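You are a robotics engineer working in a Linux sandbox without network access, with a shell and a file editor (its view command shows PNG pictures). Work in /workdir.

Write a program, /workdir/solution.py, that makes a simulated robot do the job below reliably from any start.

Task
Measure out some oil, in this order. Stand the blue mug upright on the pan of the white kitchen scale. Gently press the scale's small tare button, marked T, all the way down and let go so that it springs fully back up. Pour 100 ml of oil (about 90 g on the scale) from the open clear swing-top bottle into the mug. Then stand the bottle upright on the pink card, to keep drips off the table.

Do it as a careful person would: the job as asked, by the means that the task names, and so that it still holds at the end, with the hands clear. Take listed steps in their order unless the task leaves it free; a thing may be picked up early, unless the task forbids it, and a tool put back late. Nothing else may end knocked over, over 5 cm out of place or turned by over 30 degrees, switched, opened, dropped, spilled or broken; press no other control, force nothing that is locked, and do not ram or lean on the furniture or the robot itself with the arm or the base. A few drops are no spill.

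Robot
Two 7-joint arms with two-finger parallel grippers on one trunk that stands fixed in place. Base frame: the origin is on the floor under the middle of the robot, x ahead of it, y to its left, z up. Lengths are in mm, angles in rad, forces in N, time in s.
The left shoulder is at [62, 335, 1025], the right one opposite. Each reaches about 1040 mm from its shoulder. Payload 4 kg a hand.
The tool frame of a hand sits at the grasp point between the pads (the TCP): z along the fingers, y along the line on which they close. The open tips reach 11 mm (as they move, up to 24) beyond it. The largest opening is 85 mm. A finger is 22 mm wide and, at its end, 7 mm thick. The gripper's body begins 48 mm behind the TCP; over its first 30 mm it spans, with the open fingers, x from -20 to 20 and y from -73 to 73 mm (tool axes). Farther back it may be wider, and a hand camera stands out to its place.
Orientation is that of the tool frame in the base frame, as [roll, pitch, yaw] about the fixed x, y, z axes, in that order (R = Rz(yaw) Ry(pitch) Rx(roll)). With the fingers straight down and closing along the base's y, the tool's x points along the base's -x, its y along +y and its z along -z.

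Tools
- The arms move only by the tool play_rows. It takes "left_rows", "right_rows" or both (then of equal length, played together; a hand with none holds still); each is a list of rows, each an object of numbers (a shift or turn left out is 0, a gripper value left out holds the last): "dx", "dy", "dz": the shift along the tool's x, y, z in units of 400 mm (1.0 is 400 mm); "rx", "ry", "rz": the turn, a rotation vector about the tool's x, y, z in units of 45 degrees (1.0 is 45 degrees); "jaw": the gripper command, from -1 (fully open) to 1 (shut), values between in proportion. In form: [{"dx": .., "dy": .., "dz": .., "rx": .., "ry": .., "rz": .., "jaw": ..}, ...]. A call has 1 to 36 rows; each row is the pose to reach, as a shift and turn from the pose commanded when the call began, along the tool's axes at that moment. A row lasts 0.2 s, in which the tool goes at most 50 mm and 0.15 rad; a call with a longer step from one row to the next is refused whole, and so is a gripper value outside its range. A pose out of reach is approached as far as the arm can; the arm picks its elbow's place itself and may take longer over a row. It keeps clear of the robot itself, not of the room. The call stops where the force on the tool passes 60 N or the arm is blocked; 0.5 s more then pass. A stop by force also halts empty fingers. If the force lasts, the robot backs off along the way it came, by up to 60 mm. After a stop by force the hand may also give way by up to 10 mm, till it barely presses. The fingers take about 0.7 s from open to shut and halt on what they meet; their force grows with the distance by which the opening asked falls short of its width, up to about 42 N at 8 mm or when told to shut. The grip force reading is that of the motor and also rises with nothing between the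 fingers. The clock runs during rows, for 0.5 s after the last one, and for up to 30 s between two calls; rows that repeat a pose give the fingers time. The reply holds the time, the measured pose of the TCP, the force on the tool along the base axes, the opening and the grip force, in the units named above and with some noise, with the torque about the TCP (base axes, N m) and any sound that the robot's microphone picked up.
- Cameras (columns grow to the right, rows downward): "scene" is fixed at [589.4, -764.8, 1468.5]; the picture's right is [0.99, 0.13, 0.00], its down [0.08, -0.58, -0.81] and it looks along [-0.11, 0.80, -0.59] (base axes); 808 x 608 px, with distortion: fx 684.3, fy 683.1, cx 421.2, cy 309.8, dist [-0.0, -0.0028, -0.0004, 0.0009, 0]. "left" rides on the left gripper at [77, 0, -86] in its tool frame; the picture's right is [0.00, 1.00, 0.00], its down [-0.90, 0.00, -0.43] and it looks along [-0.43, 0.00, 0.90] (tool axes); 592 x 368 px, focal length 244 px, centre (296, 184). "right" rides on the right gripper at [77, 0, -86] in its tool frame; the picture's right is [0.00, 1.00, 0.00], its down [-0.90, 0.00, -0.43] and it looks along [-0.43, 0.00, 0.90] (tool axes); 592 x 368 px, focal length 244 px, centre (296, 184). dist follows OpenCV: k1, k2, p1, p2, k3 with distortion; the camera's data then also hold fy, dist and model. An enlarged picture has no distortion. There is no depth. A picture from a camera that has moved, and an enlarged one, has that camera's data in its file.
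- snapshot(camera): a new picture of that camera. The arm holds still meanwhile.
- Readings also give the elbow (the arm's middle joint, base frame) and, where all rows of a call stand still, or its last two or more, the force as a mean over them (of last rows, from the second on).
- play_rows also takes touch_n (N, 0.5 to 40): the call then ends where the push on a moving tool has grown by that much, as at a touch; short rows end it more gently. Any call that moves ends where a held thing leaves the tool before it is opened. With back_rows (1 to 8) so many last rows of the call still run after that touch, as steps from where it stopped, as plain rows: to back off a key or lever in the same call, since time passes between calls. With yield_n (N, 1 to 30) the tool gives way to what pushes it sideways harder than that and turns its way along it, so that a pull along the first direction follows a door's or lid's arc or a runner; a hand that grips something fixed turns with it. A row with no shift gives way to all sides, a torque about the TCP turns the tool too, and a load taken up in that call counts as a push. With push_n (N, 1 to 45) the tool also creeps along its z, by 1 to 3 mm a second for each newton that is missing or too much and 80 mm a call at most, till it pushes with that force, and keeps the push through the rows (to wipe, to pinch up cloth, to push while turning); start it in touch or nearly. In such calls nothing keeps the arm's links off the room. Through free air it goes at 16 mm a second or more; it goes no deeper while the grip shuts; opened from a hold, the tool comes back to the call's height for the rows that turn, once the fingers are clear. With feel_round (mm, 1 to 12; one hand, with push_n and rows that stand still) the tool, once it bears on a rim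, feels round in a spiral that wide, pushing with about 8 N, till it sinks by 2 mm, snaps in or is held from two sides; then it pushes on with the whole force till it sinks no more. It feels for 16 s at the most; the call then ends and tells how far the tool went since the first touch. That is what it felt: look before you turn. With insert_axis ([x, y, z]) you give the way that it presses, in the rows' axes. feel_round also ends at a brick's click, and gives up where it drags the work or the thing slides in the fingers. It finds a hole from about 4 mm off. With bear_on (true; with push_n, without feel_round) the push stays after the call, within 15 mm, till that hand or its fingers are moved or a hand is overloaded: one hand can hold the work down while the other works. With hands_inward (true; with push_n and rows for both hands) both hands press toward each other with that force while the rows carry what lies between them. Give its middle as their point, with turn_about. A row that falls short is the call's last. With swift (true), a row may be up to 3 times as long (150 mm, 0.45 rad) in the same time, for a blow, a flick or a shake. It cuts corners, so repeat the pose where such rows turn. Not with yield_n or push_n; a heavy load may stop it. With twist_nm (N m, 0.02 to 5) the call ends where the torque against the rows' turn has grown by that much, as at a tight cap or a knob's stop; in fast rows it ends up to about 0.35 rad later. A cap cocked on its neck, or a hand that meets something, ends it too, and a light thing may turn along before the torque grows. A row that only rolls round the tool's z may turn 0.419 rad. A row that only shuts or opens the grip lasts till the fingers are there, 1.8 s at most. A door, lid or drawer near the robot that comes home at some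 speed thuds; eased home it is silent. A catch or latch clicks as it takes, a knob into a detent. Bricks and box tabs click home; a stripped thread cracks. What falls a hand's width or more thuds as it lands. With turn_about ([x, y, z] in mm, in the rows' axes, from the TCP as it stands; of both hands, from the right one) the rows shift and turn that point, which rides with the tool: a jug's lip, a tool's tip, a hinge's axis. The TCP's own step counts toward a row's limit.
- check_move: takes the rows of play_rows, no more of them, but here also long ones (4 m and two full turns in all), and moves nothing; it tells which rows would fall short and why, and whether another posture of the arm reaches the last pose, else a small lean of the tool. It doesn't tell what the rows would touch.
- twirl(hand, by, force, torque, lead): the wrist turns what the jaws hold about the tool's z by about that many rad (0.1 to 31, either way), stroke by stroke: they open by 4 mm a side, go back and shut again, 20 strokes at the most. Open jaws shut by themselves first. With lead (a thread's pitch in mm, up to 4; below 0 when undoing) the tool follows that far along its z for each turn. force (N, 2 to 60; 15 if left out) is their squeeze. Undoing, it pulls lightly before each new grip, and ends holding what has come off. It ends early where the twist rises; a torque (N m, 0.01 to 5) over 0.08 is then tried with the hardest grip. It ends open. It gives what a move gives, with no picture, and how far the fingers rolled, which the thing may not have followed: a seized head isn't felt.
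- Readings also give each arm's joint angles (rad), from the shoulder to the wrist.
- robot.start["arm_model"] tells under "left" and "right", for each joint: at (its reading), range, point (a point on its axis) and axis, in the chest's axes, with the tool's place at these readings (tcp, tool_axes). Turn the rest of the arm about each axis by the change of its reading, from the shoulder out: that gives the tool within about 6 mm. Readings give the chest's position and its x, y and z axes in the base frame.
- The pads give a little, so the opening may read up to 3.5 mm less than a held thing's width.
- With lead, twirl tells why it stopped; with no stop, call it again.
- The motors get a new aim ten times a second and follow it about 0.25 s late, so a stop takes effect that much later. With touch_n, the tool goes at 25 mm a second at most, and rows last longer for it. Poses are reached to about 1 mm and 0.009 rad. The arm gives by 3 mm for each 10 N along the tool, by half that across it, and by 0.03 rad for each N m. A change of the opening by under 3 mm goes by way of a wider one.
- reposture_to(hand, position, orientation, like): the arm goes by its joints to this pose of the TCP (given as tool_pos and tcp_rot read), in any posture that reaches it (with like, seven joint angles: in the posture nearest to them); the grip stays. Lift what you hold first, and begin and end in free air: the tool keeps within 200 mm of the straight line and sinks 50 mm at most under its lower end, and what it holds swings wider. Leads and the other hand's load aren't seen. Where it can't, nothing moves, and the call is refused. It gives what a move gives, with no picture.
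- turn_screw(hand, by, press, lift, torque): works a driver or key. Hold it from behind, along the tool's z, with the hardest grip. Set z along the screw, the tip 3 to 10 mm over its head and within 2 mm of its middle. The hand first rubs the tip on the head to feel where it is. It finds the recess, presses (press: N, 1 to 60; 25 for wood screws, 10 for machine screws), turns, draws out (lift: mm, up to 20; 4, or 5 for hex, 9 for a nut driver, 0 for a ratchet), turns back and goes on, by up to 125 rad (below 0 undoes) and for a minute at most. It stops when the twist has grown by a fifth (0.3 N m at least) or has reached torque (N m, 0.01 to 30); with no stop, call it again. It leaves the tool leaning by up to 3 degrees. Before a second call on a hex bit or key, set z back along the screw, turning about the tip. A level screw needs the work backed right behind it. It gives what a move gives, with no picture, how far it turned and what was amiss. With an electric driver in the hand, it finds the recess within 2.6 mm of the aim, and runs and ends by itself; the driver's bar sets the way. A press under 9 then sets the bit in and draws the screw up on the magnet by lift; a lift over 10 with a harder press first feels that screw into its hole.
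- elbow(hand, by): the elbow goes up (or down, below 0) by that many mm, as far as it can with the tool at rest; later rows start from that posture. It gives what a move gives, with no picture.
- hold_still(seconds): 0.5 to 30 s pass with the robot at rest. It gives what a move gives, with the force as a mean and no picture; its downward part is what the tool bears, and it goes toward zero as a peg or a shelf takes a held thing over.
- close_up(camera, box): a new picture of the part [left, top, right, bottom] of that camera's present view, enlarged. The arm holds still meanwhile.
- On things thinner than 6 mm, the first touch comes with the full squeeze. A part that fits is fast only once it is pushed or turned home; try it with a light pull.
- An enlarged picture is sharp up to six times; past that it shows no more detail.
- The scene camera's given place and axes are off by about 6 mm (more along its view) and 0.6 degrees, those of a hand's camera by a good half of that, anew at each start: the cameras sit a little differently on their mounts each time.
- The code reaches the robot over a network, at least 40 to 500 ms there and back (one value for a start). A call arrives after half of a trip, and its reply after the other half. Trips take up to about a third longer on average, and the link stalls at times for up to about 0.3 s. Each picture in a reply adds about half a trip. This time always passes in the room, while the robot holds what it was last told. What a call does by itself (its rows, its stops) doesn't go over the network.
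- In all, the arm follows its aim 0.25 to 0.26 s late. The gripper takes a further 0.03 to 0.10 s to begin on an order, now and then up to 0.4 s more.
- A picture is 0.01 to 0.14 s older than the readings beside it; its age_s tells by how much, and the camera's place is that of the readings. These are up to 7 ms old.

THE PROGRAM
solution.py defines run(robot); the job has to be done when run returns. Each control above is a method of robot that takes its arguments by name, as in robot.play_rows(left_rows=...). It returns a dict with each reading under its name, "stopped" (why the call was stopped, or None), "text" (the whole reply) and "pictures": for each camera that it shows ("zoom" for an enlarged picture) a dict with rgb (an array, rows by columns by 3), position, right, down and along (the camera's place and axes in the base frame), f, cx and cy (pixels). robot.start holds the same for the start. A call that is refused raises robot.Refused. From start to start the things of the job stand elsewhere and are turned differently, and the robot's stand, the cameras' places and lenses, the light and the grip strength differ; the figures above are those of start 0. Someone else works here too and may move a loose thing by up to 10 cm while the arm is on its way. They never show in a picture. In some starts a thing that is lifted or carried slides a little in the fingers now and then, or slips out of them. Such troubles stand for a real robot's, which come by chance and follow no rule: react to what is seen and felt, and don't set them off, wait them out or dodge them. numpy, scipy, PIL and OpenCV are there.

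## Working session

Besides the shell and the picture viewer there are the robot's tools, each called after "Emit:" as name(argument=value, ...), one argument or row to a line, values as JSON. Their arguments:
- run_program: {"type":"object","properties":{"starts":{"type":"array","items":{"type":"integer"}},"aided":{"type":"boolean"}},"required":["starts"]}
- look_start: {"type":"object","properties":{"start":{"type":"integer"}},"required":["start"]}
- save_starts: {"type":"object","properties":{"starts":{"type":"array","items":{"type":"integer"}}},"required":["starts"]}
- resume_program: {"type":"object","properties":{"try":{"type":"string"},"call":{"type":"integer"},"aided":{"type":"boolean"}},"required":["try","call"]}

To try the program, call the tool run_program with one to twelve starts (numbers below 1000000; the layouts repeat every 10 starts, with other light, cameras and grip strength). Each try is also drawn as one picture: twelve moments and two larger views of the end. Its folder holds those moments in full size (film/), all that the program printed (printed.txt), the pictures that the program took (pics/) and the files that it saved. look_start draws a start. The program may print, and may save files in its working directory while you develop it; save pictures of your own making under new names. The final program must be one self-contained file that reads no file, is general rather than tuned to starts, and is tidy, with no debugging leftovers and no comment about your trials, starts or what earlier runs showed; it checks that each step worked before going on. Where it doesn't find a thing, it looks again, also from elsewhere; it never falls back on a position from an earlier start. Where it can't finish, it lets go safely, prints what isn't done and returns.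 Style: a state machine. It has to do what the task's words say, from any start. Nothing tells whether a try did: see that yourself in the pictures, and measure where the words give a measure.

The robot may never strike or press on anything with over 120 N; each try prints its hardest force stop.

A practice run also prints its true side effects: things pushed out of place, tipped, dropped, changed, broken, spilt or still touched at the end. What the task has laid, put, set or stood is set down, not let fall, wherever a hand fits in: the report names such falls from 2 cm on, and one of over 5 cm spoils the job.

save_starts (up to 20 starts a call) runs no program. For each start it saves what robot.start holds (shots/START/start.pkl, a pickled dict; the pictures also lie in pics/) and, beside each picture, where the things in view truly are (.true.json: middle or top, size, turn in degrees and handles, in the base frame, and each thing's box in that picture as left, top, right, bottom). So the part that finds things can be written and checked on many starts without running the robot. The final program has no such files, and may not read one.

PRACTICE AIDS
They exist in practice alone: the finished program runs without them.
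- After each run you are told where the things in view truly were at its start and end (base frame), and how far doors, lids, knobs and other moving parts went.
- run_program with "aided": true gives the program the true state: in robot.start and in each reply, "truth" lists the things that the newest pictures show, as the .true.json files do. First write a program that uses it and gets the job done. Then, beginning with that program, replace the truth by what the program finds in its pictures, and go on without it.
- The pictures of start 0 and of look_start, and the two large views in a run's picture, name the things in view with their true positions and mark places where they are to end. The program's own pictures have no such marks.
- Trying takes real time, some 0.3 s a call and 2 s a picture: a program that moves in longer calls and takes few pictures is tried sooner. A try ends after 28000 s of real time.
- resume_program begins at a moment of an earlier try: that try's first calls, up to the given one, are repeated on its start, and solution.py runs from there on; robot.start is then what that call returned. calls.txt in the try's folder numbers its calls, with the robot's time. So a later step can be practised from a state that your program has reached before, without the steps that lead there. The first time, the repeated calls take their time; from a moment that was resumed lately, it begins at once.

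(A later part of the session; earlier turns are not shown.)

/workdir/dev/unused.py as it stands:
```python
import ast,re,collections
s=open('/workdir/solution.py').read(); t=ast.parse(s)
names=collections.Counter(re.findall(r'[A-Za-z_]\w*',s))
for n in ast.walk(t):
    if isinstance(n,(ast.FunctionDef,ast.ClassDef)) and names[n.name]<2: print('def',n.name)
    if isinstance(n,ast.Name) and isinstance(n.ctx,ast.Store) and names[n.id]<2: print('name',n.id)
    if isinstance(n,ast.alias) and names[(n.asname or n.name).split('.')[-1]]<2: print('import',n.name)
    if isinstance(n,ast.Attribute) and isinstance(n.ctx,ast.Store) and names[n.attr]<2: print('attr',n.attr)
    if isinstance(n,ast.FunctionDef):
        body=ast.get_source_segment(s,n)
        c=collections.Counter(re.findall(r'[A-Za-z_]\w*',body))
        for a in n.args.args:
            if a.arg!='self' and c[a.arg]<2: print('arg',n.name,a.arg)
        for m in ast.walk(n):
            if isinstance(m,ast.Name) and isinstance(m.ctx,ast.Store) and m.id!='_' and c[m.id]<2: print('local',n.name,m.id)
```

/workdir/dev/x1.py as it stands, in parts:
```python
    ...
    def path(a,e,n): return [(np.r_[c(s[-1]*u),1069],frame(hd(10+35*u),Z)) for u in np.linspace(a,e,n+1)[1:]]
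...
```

View /workdir/tmp/zooms.png

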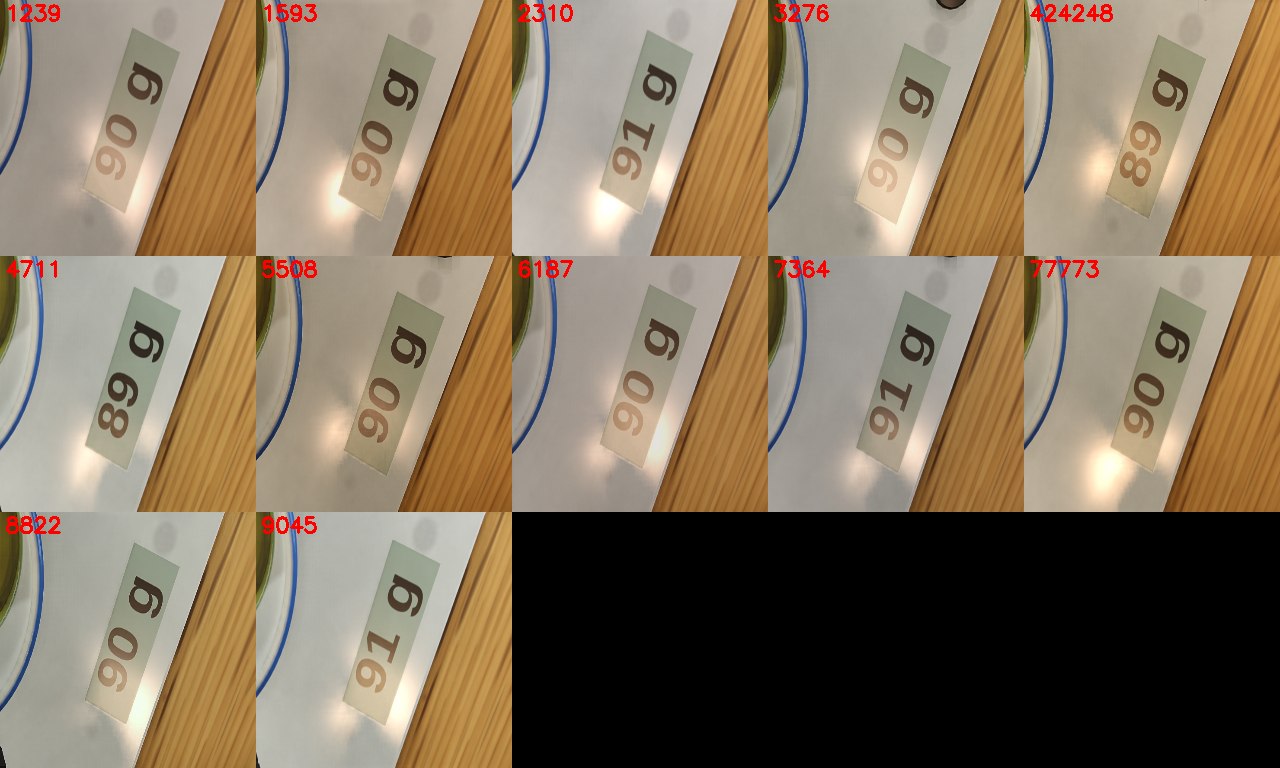

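View /workdir/tmp/ends.png

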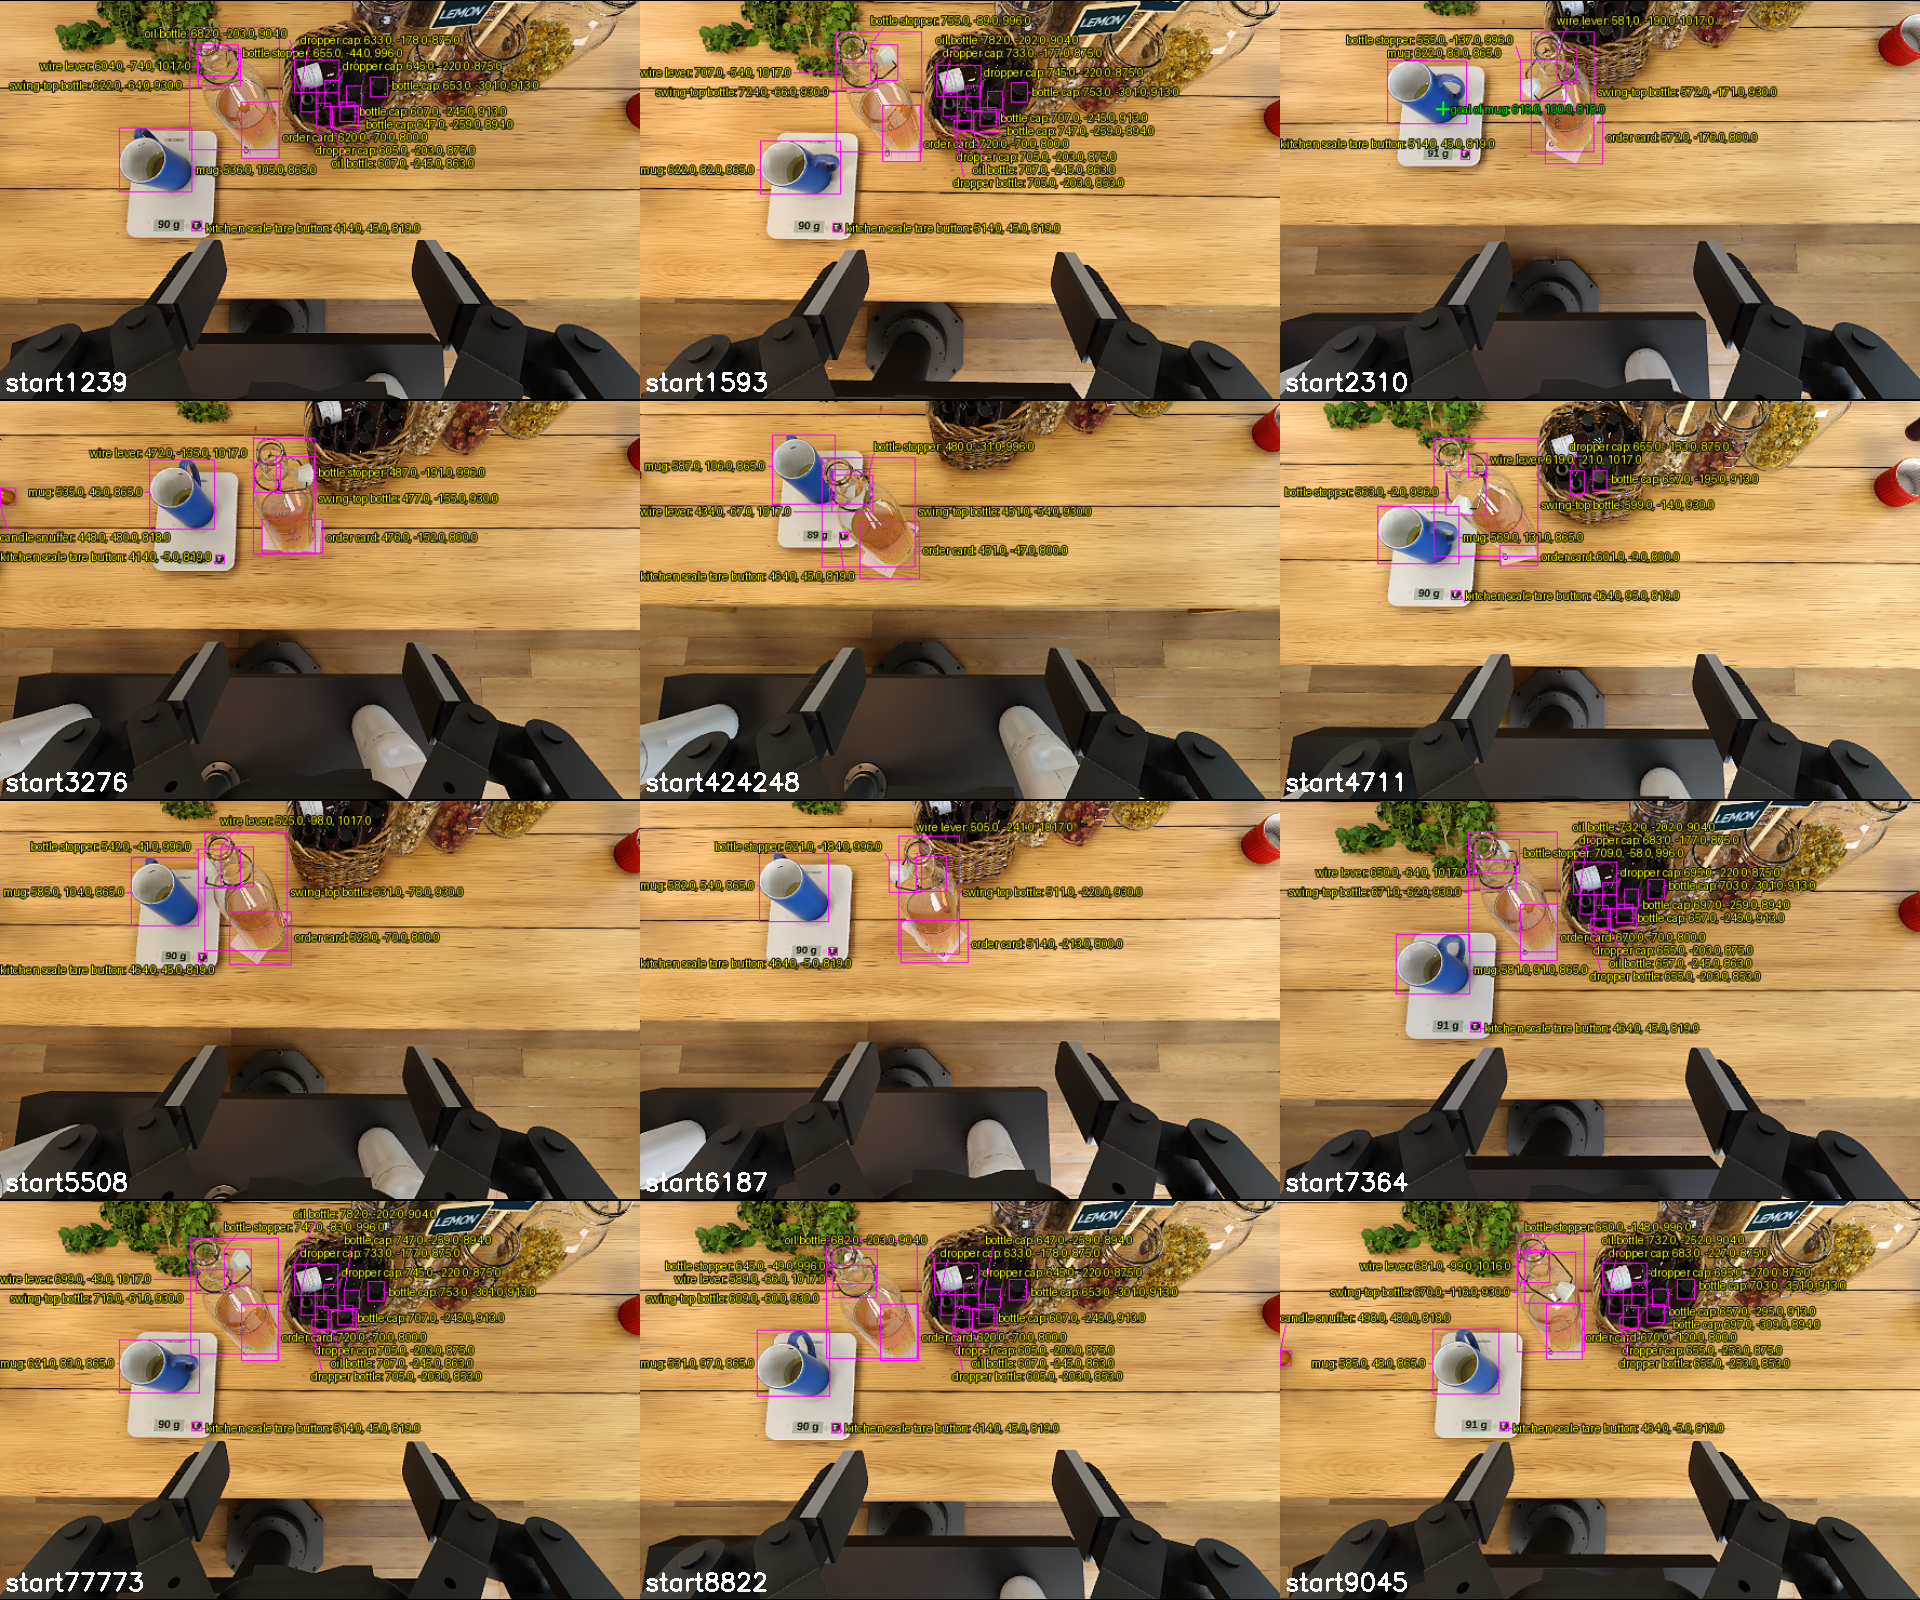

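View /workdir/runs/026_start424248/film.png

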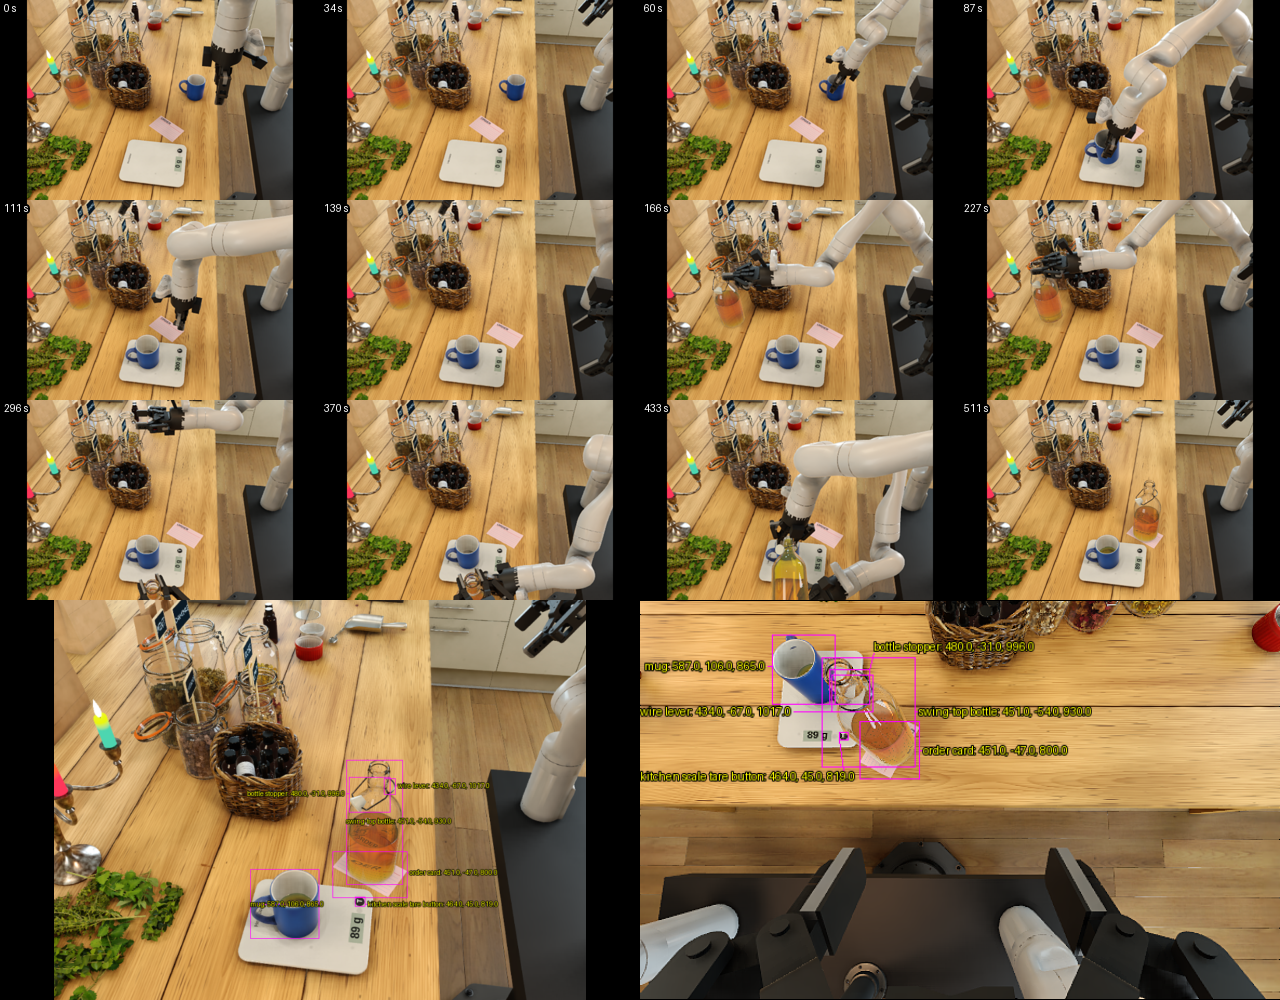

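```bash
cd /workdir && python - <<'E'
import glob,re,json,cv2,numpy as np,os
for r in sorted(glob.glob('runs/025_*')+glob.glob('runs/026_*')):
    s=''.join({'play_rows':'p','snapshot':'S','close_up':'Z','hold_still':'h','reposture_to':'R'}[l.split()[3]] for l in open(r+'/calls.txt') if l.strip())
    n=len(re.findall(r'pSpSpppp',s)); lay=int(r.split('start')[1])%10
    print(r[9:],'grasps',n,'least',2 if lay in(0,2,9) else 3,'|',[l.strip() for l in open(r+'/printed.txt') if l.startswith('Trouble')])
r='runs/026_start424248'
print([l.strip() for l in open(r+'/calls.txt') if 98<float(l.split()[1])<142])
print(sorted(os.path.basename(p) for p in glob.glob(r+'/pics/*.png'))[14:32])
E
```

```text
start100 grasps 4 least 2 | ['Trouble in take_bottle: the left hand has lifted no weight']
start101 grasps 3 least 3 | []
start102 grasps 2 least 2 | []
start103 grasps 3 least 3 | []
start104 grasps 3 least 3 | []
start105 grasps 3 least 3 | []
start106 grasps 3 least 3 | []
start107 grasps 3 least 3 | []
start108 grasps 4 least 3 | []
start109 grasps 4 least 2 | ['Trouble in take_bottle: what the left hand held has slipped out of it']
start1239 grasps 2 least 2 | []
start1593 grasps 3 least 3 | []
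start2310 grasps 2 least 2 | []
start3276 grasps 3 least 3 | []
start424248 grasps 6 least 3 | ['Trouble in hand_over: what the right hand held has slipped out of it']
start4711 grasps 4 least 3 | []
start5508 grasps 3 least 3 | []
start6187 grasps 3 least 3 | []
start7364 grasps 4 least 3 | []
start77773 grasps 3 least 3 | []
start8822 grasps 2 least 2 | []
start9045 grasps 4 least 3 | []
['49 98.9 s play_rows', '50 99.0 s snapshot', '51 100.7 s play_rows', '52 104.2 s play_rows', '53 107.6 s play_rows', '54 109.3 s play_rows', '55 109.4 s snapshot', '56 111.0 s play_rows', '57 113.2 s play_rows', '58 114.5 s hold_still', '59 117.5 s play_rows', '60 118.9 s hold_still', '61 119.9 s play_rows', '62 121.2 s hold_still', '63 122.2 s play_rows', '64 123.5 s hold_still', '65 124.5 s play_rows', '66 125.8 s hold_still', '67 126.8 s play_rows', '68 128.2 s hold_still', '69 130.1 s play_rows', '70 131.9 s play_rows', '71 133.4 s play_rows', '72 134.4 s play_rows', '73 134.4 s close_up', '74 136.1 s play_rows', '75 139.4 s play_rows']
['024_right.png', '027_left.png', '028_right.png', '032_right.png', '035_right.png', '043_left.png', '051_left.png', '063_right.png', '069_left.png', '091_zoom.png', '098_right.png', '100_right.png', '116_left.png', '117_right.png', '119_left.png', '120_right.png', '123_left.png', '124_right.png']
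```

```bash
cd /workdir && python - <<'E'
import cv2,numpy as np,json
r='runs/026_start424248/'
L=[cv2.resize(cv2.imread(r+p),(640,440)) for p in ('pics/069_left.png','film/04_111s.png','film/05_139s.png','pics/091_zoom.png')]
cv2.imwrite('tmp/m.png',np.vstack([np.hstack(L[:2]),np.hstack(L[2:])]))
E
grep -n -i "start\b\|trial\|debug\|TODO\|truth" solution.py | head -20; python dev/unused.py
```

```text
139:    def __init__(self, start, side):
140:        model = start["arm_model"][side]
141:        chest = np.array(start["chest axes"]).T
142:        origin = np.array(start["chest position"])
196:        self.readings = robot.start
197:        self.arms = {side: Arm(robot.start, side) for side in SIDES}
```

View /workdir/tmp/m.png

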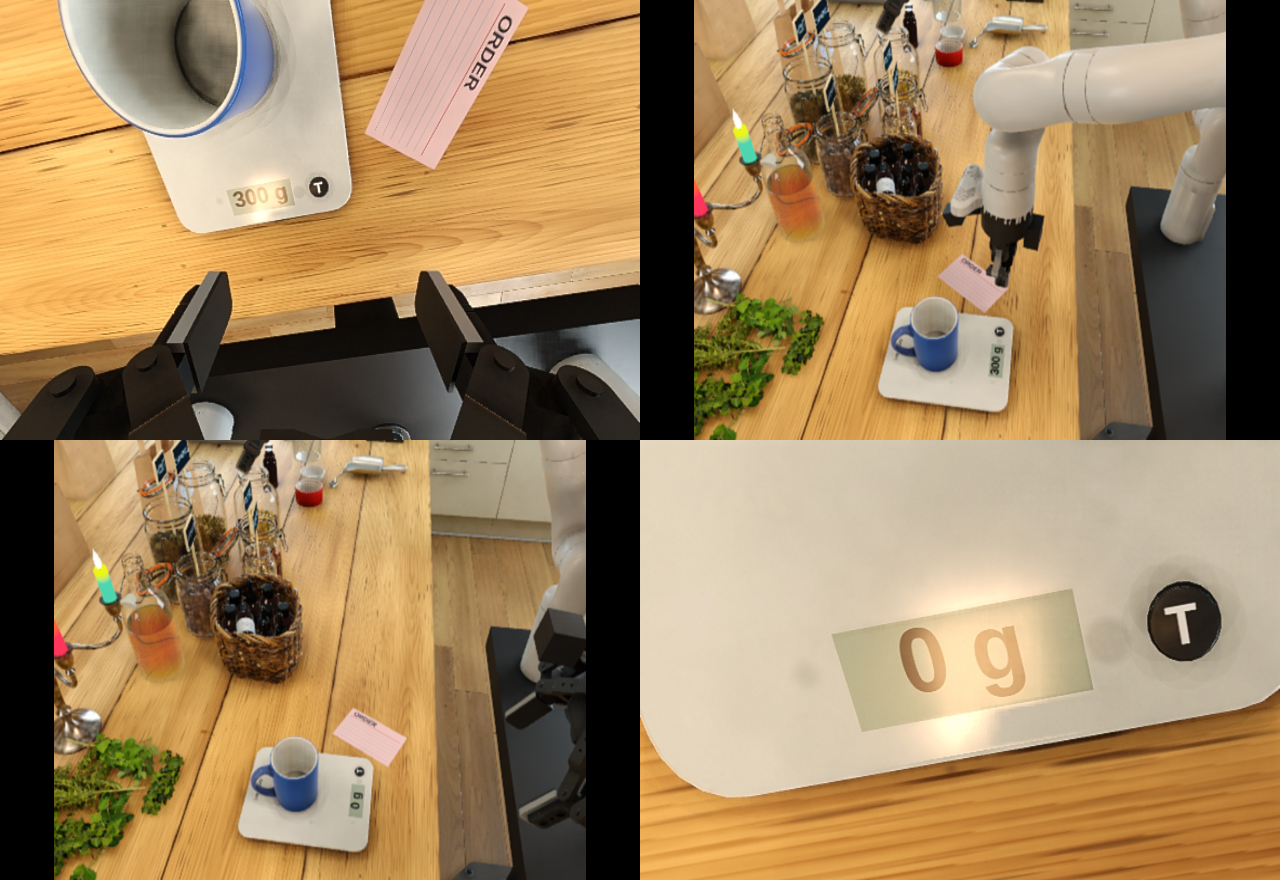

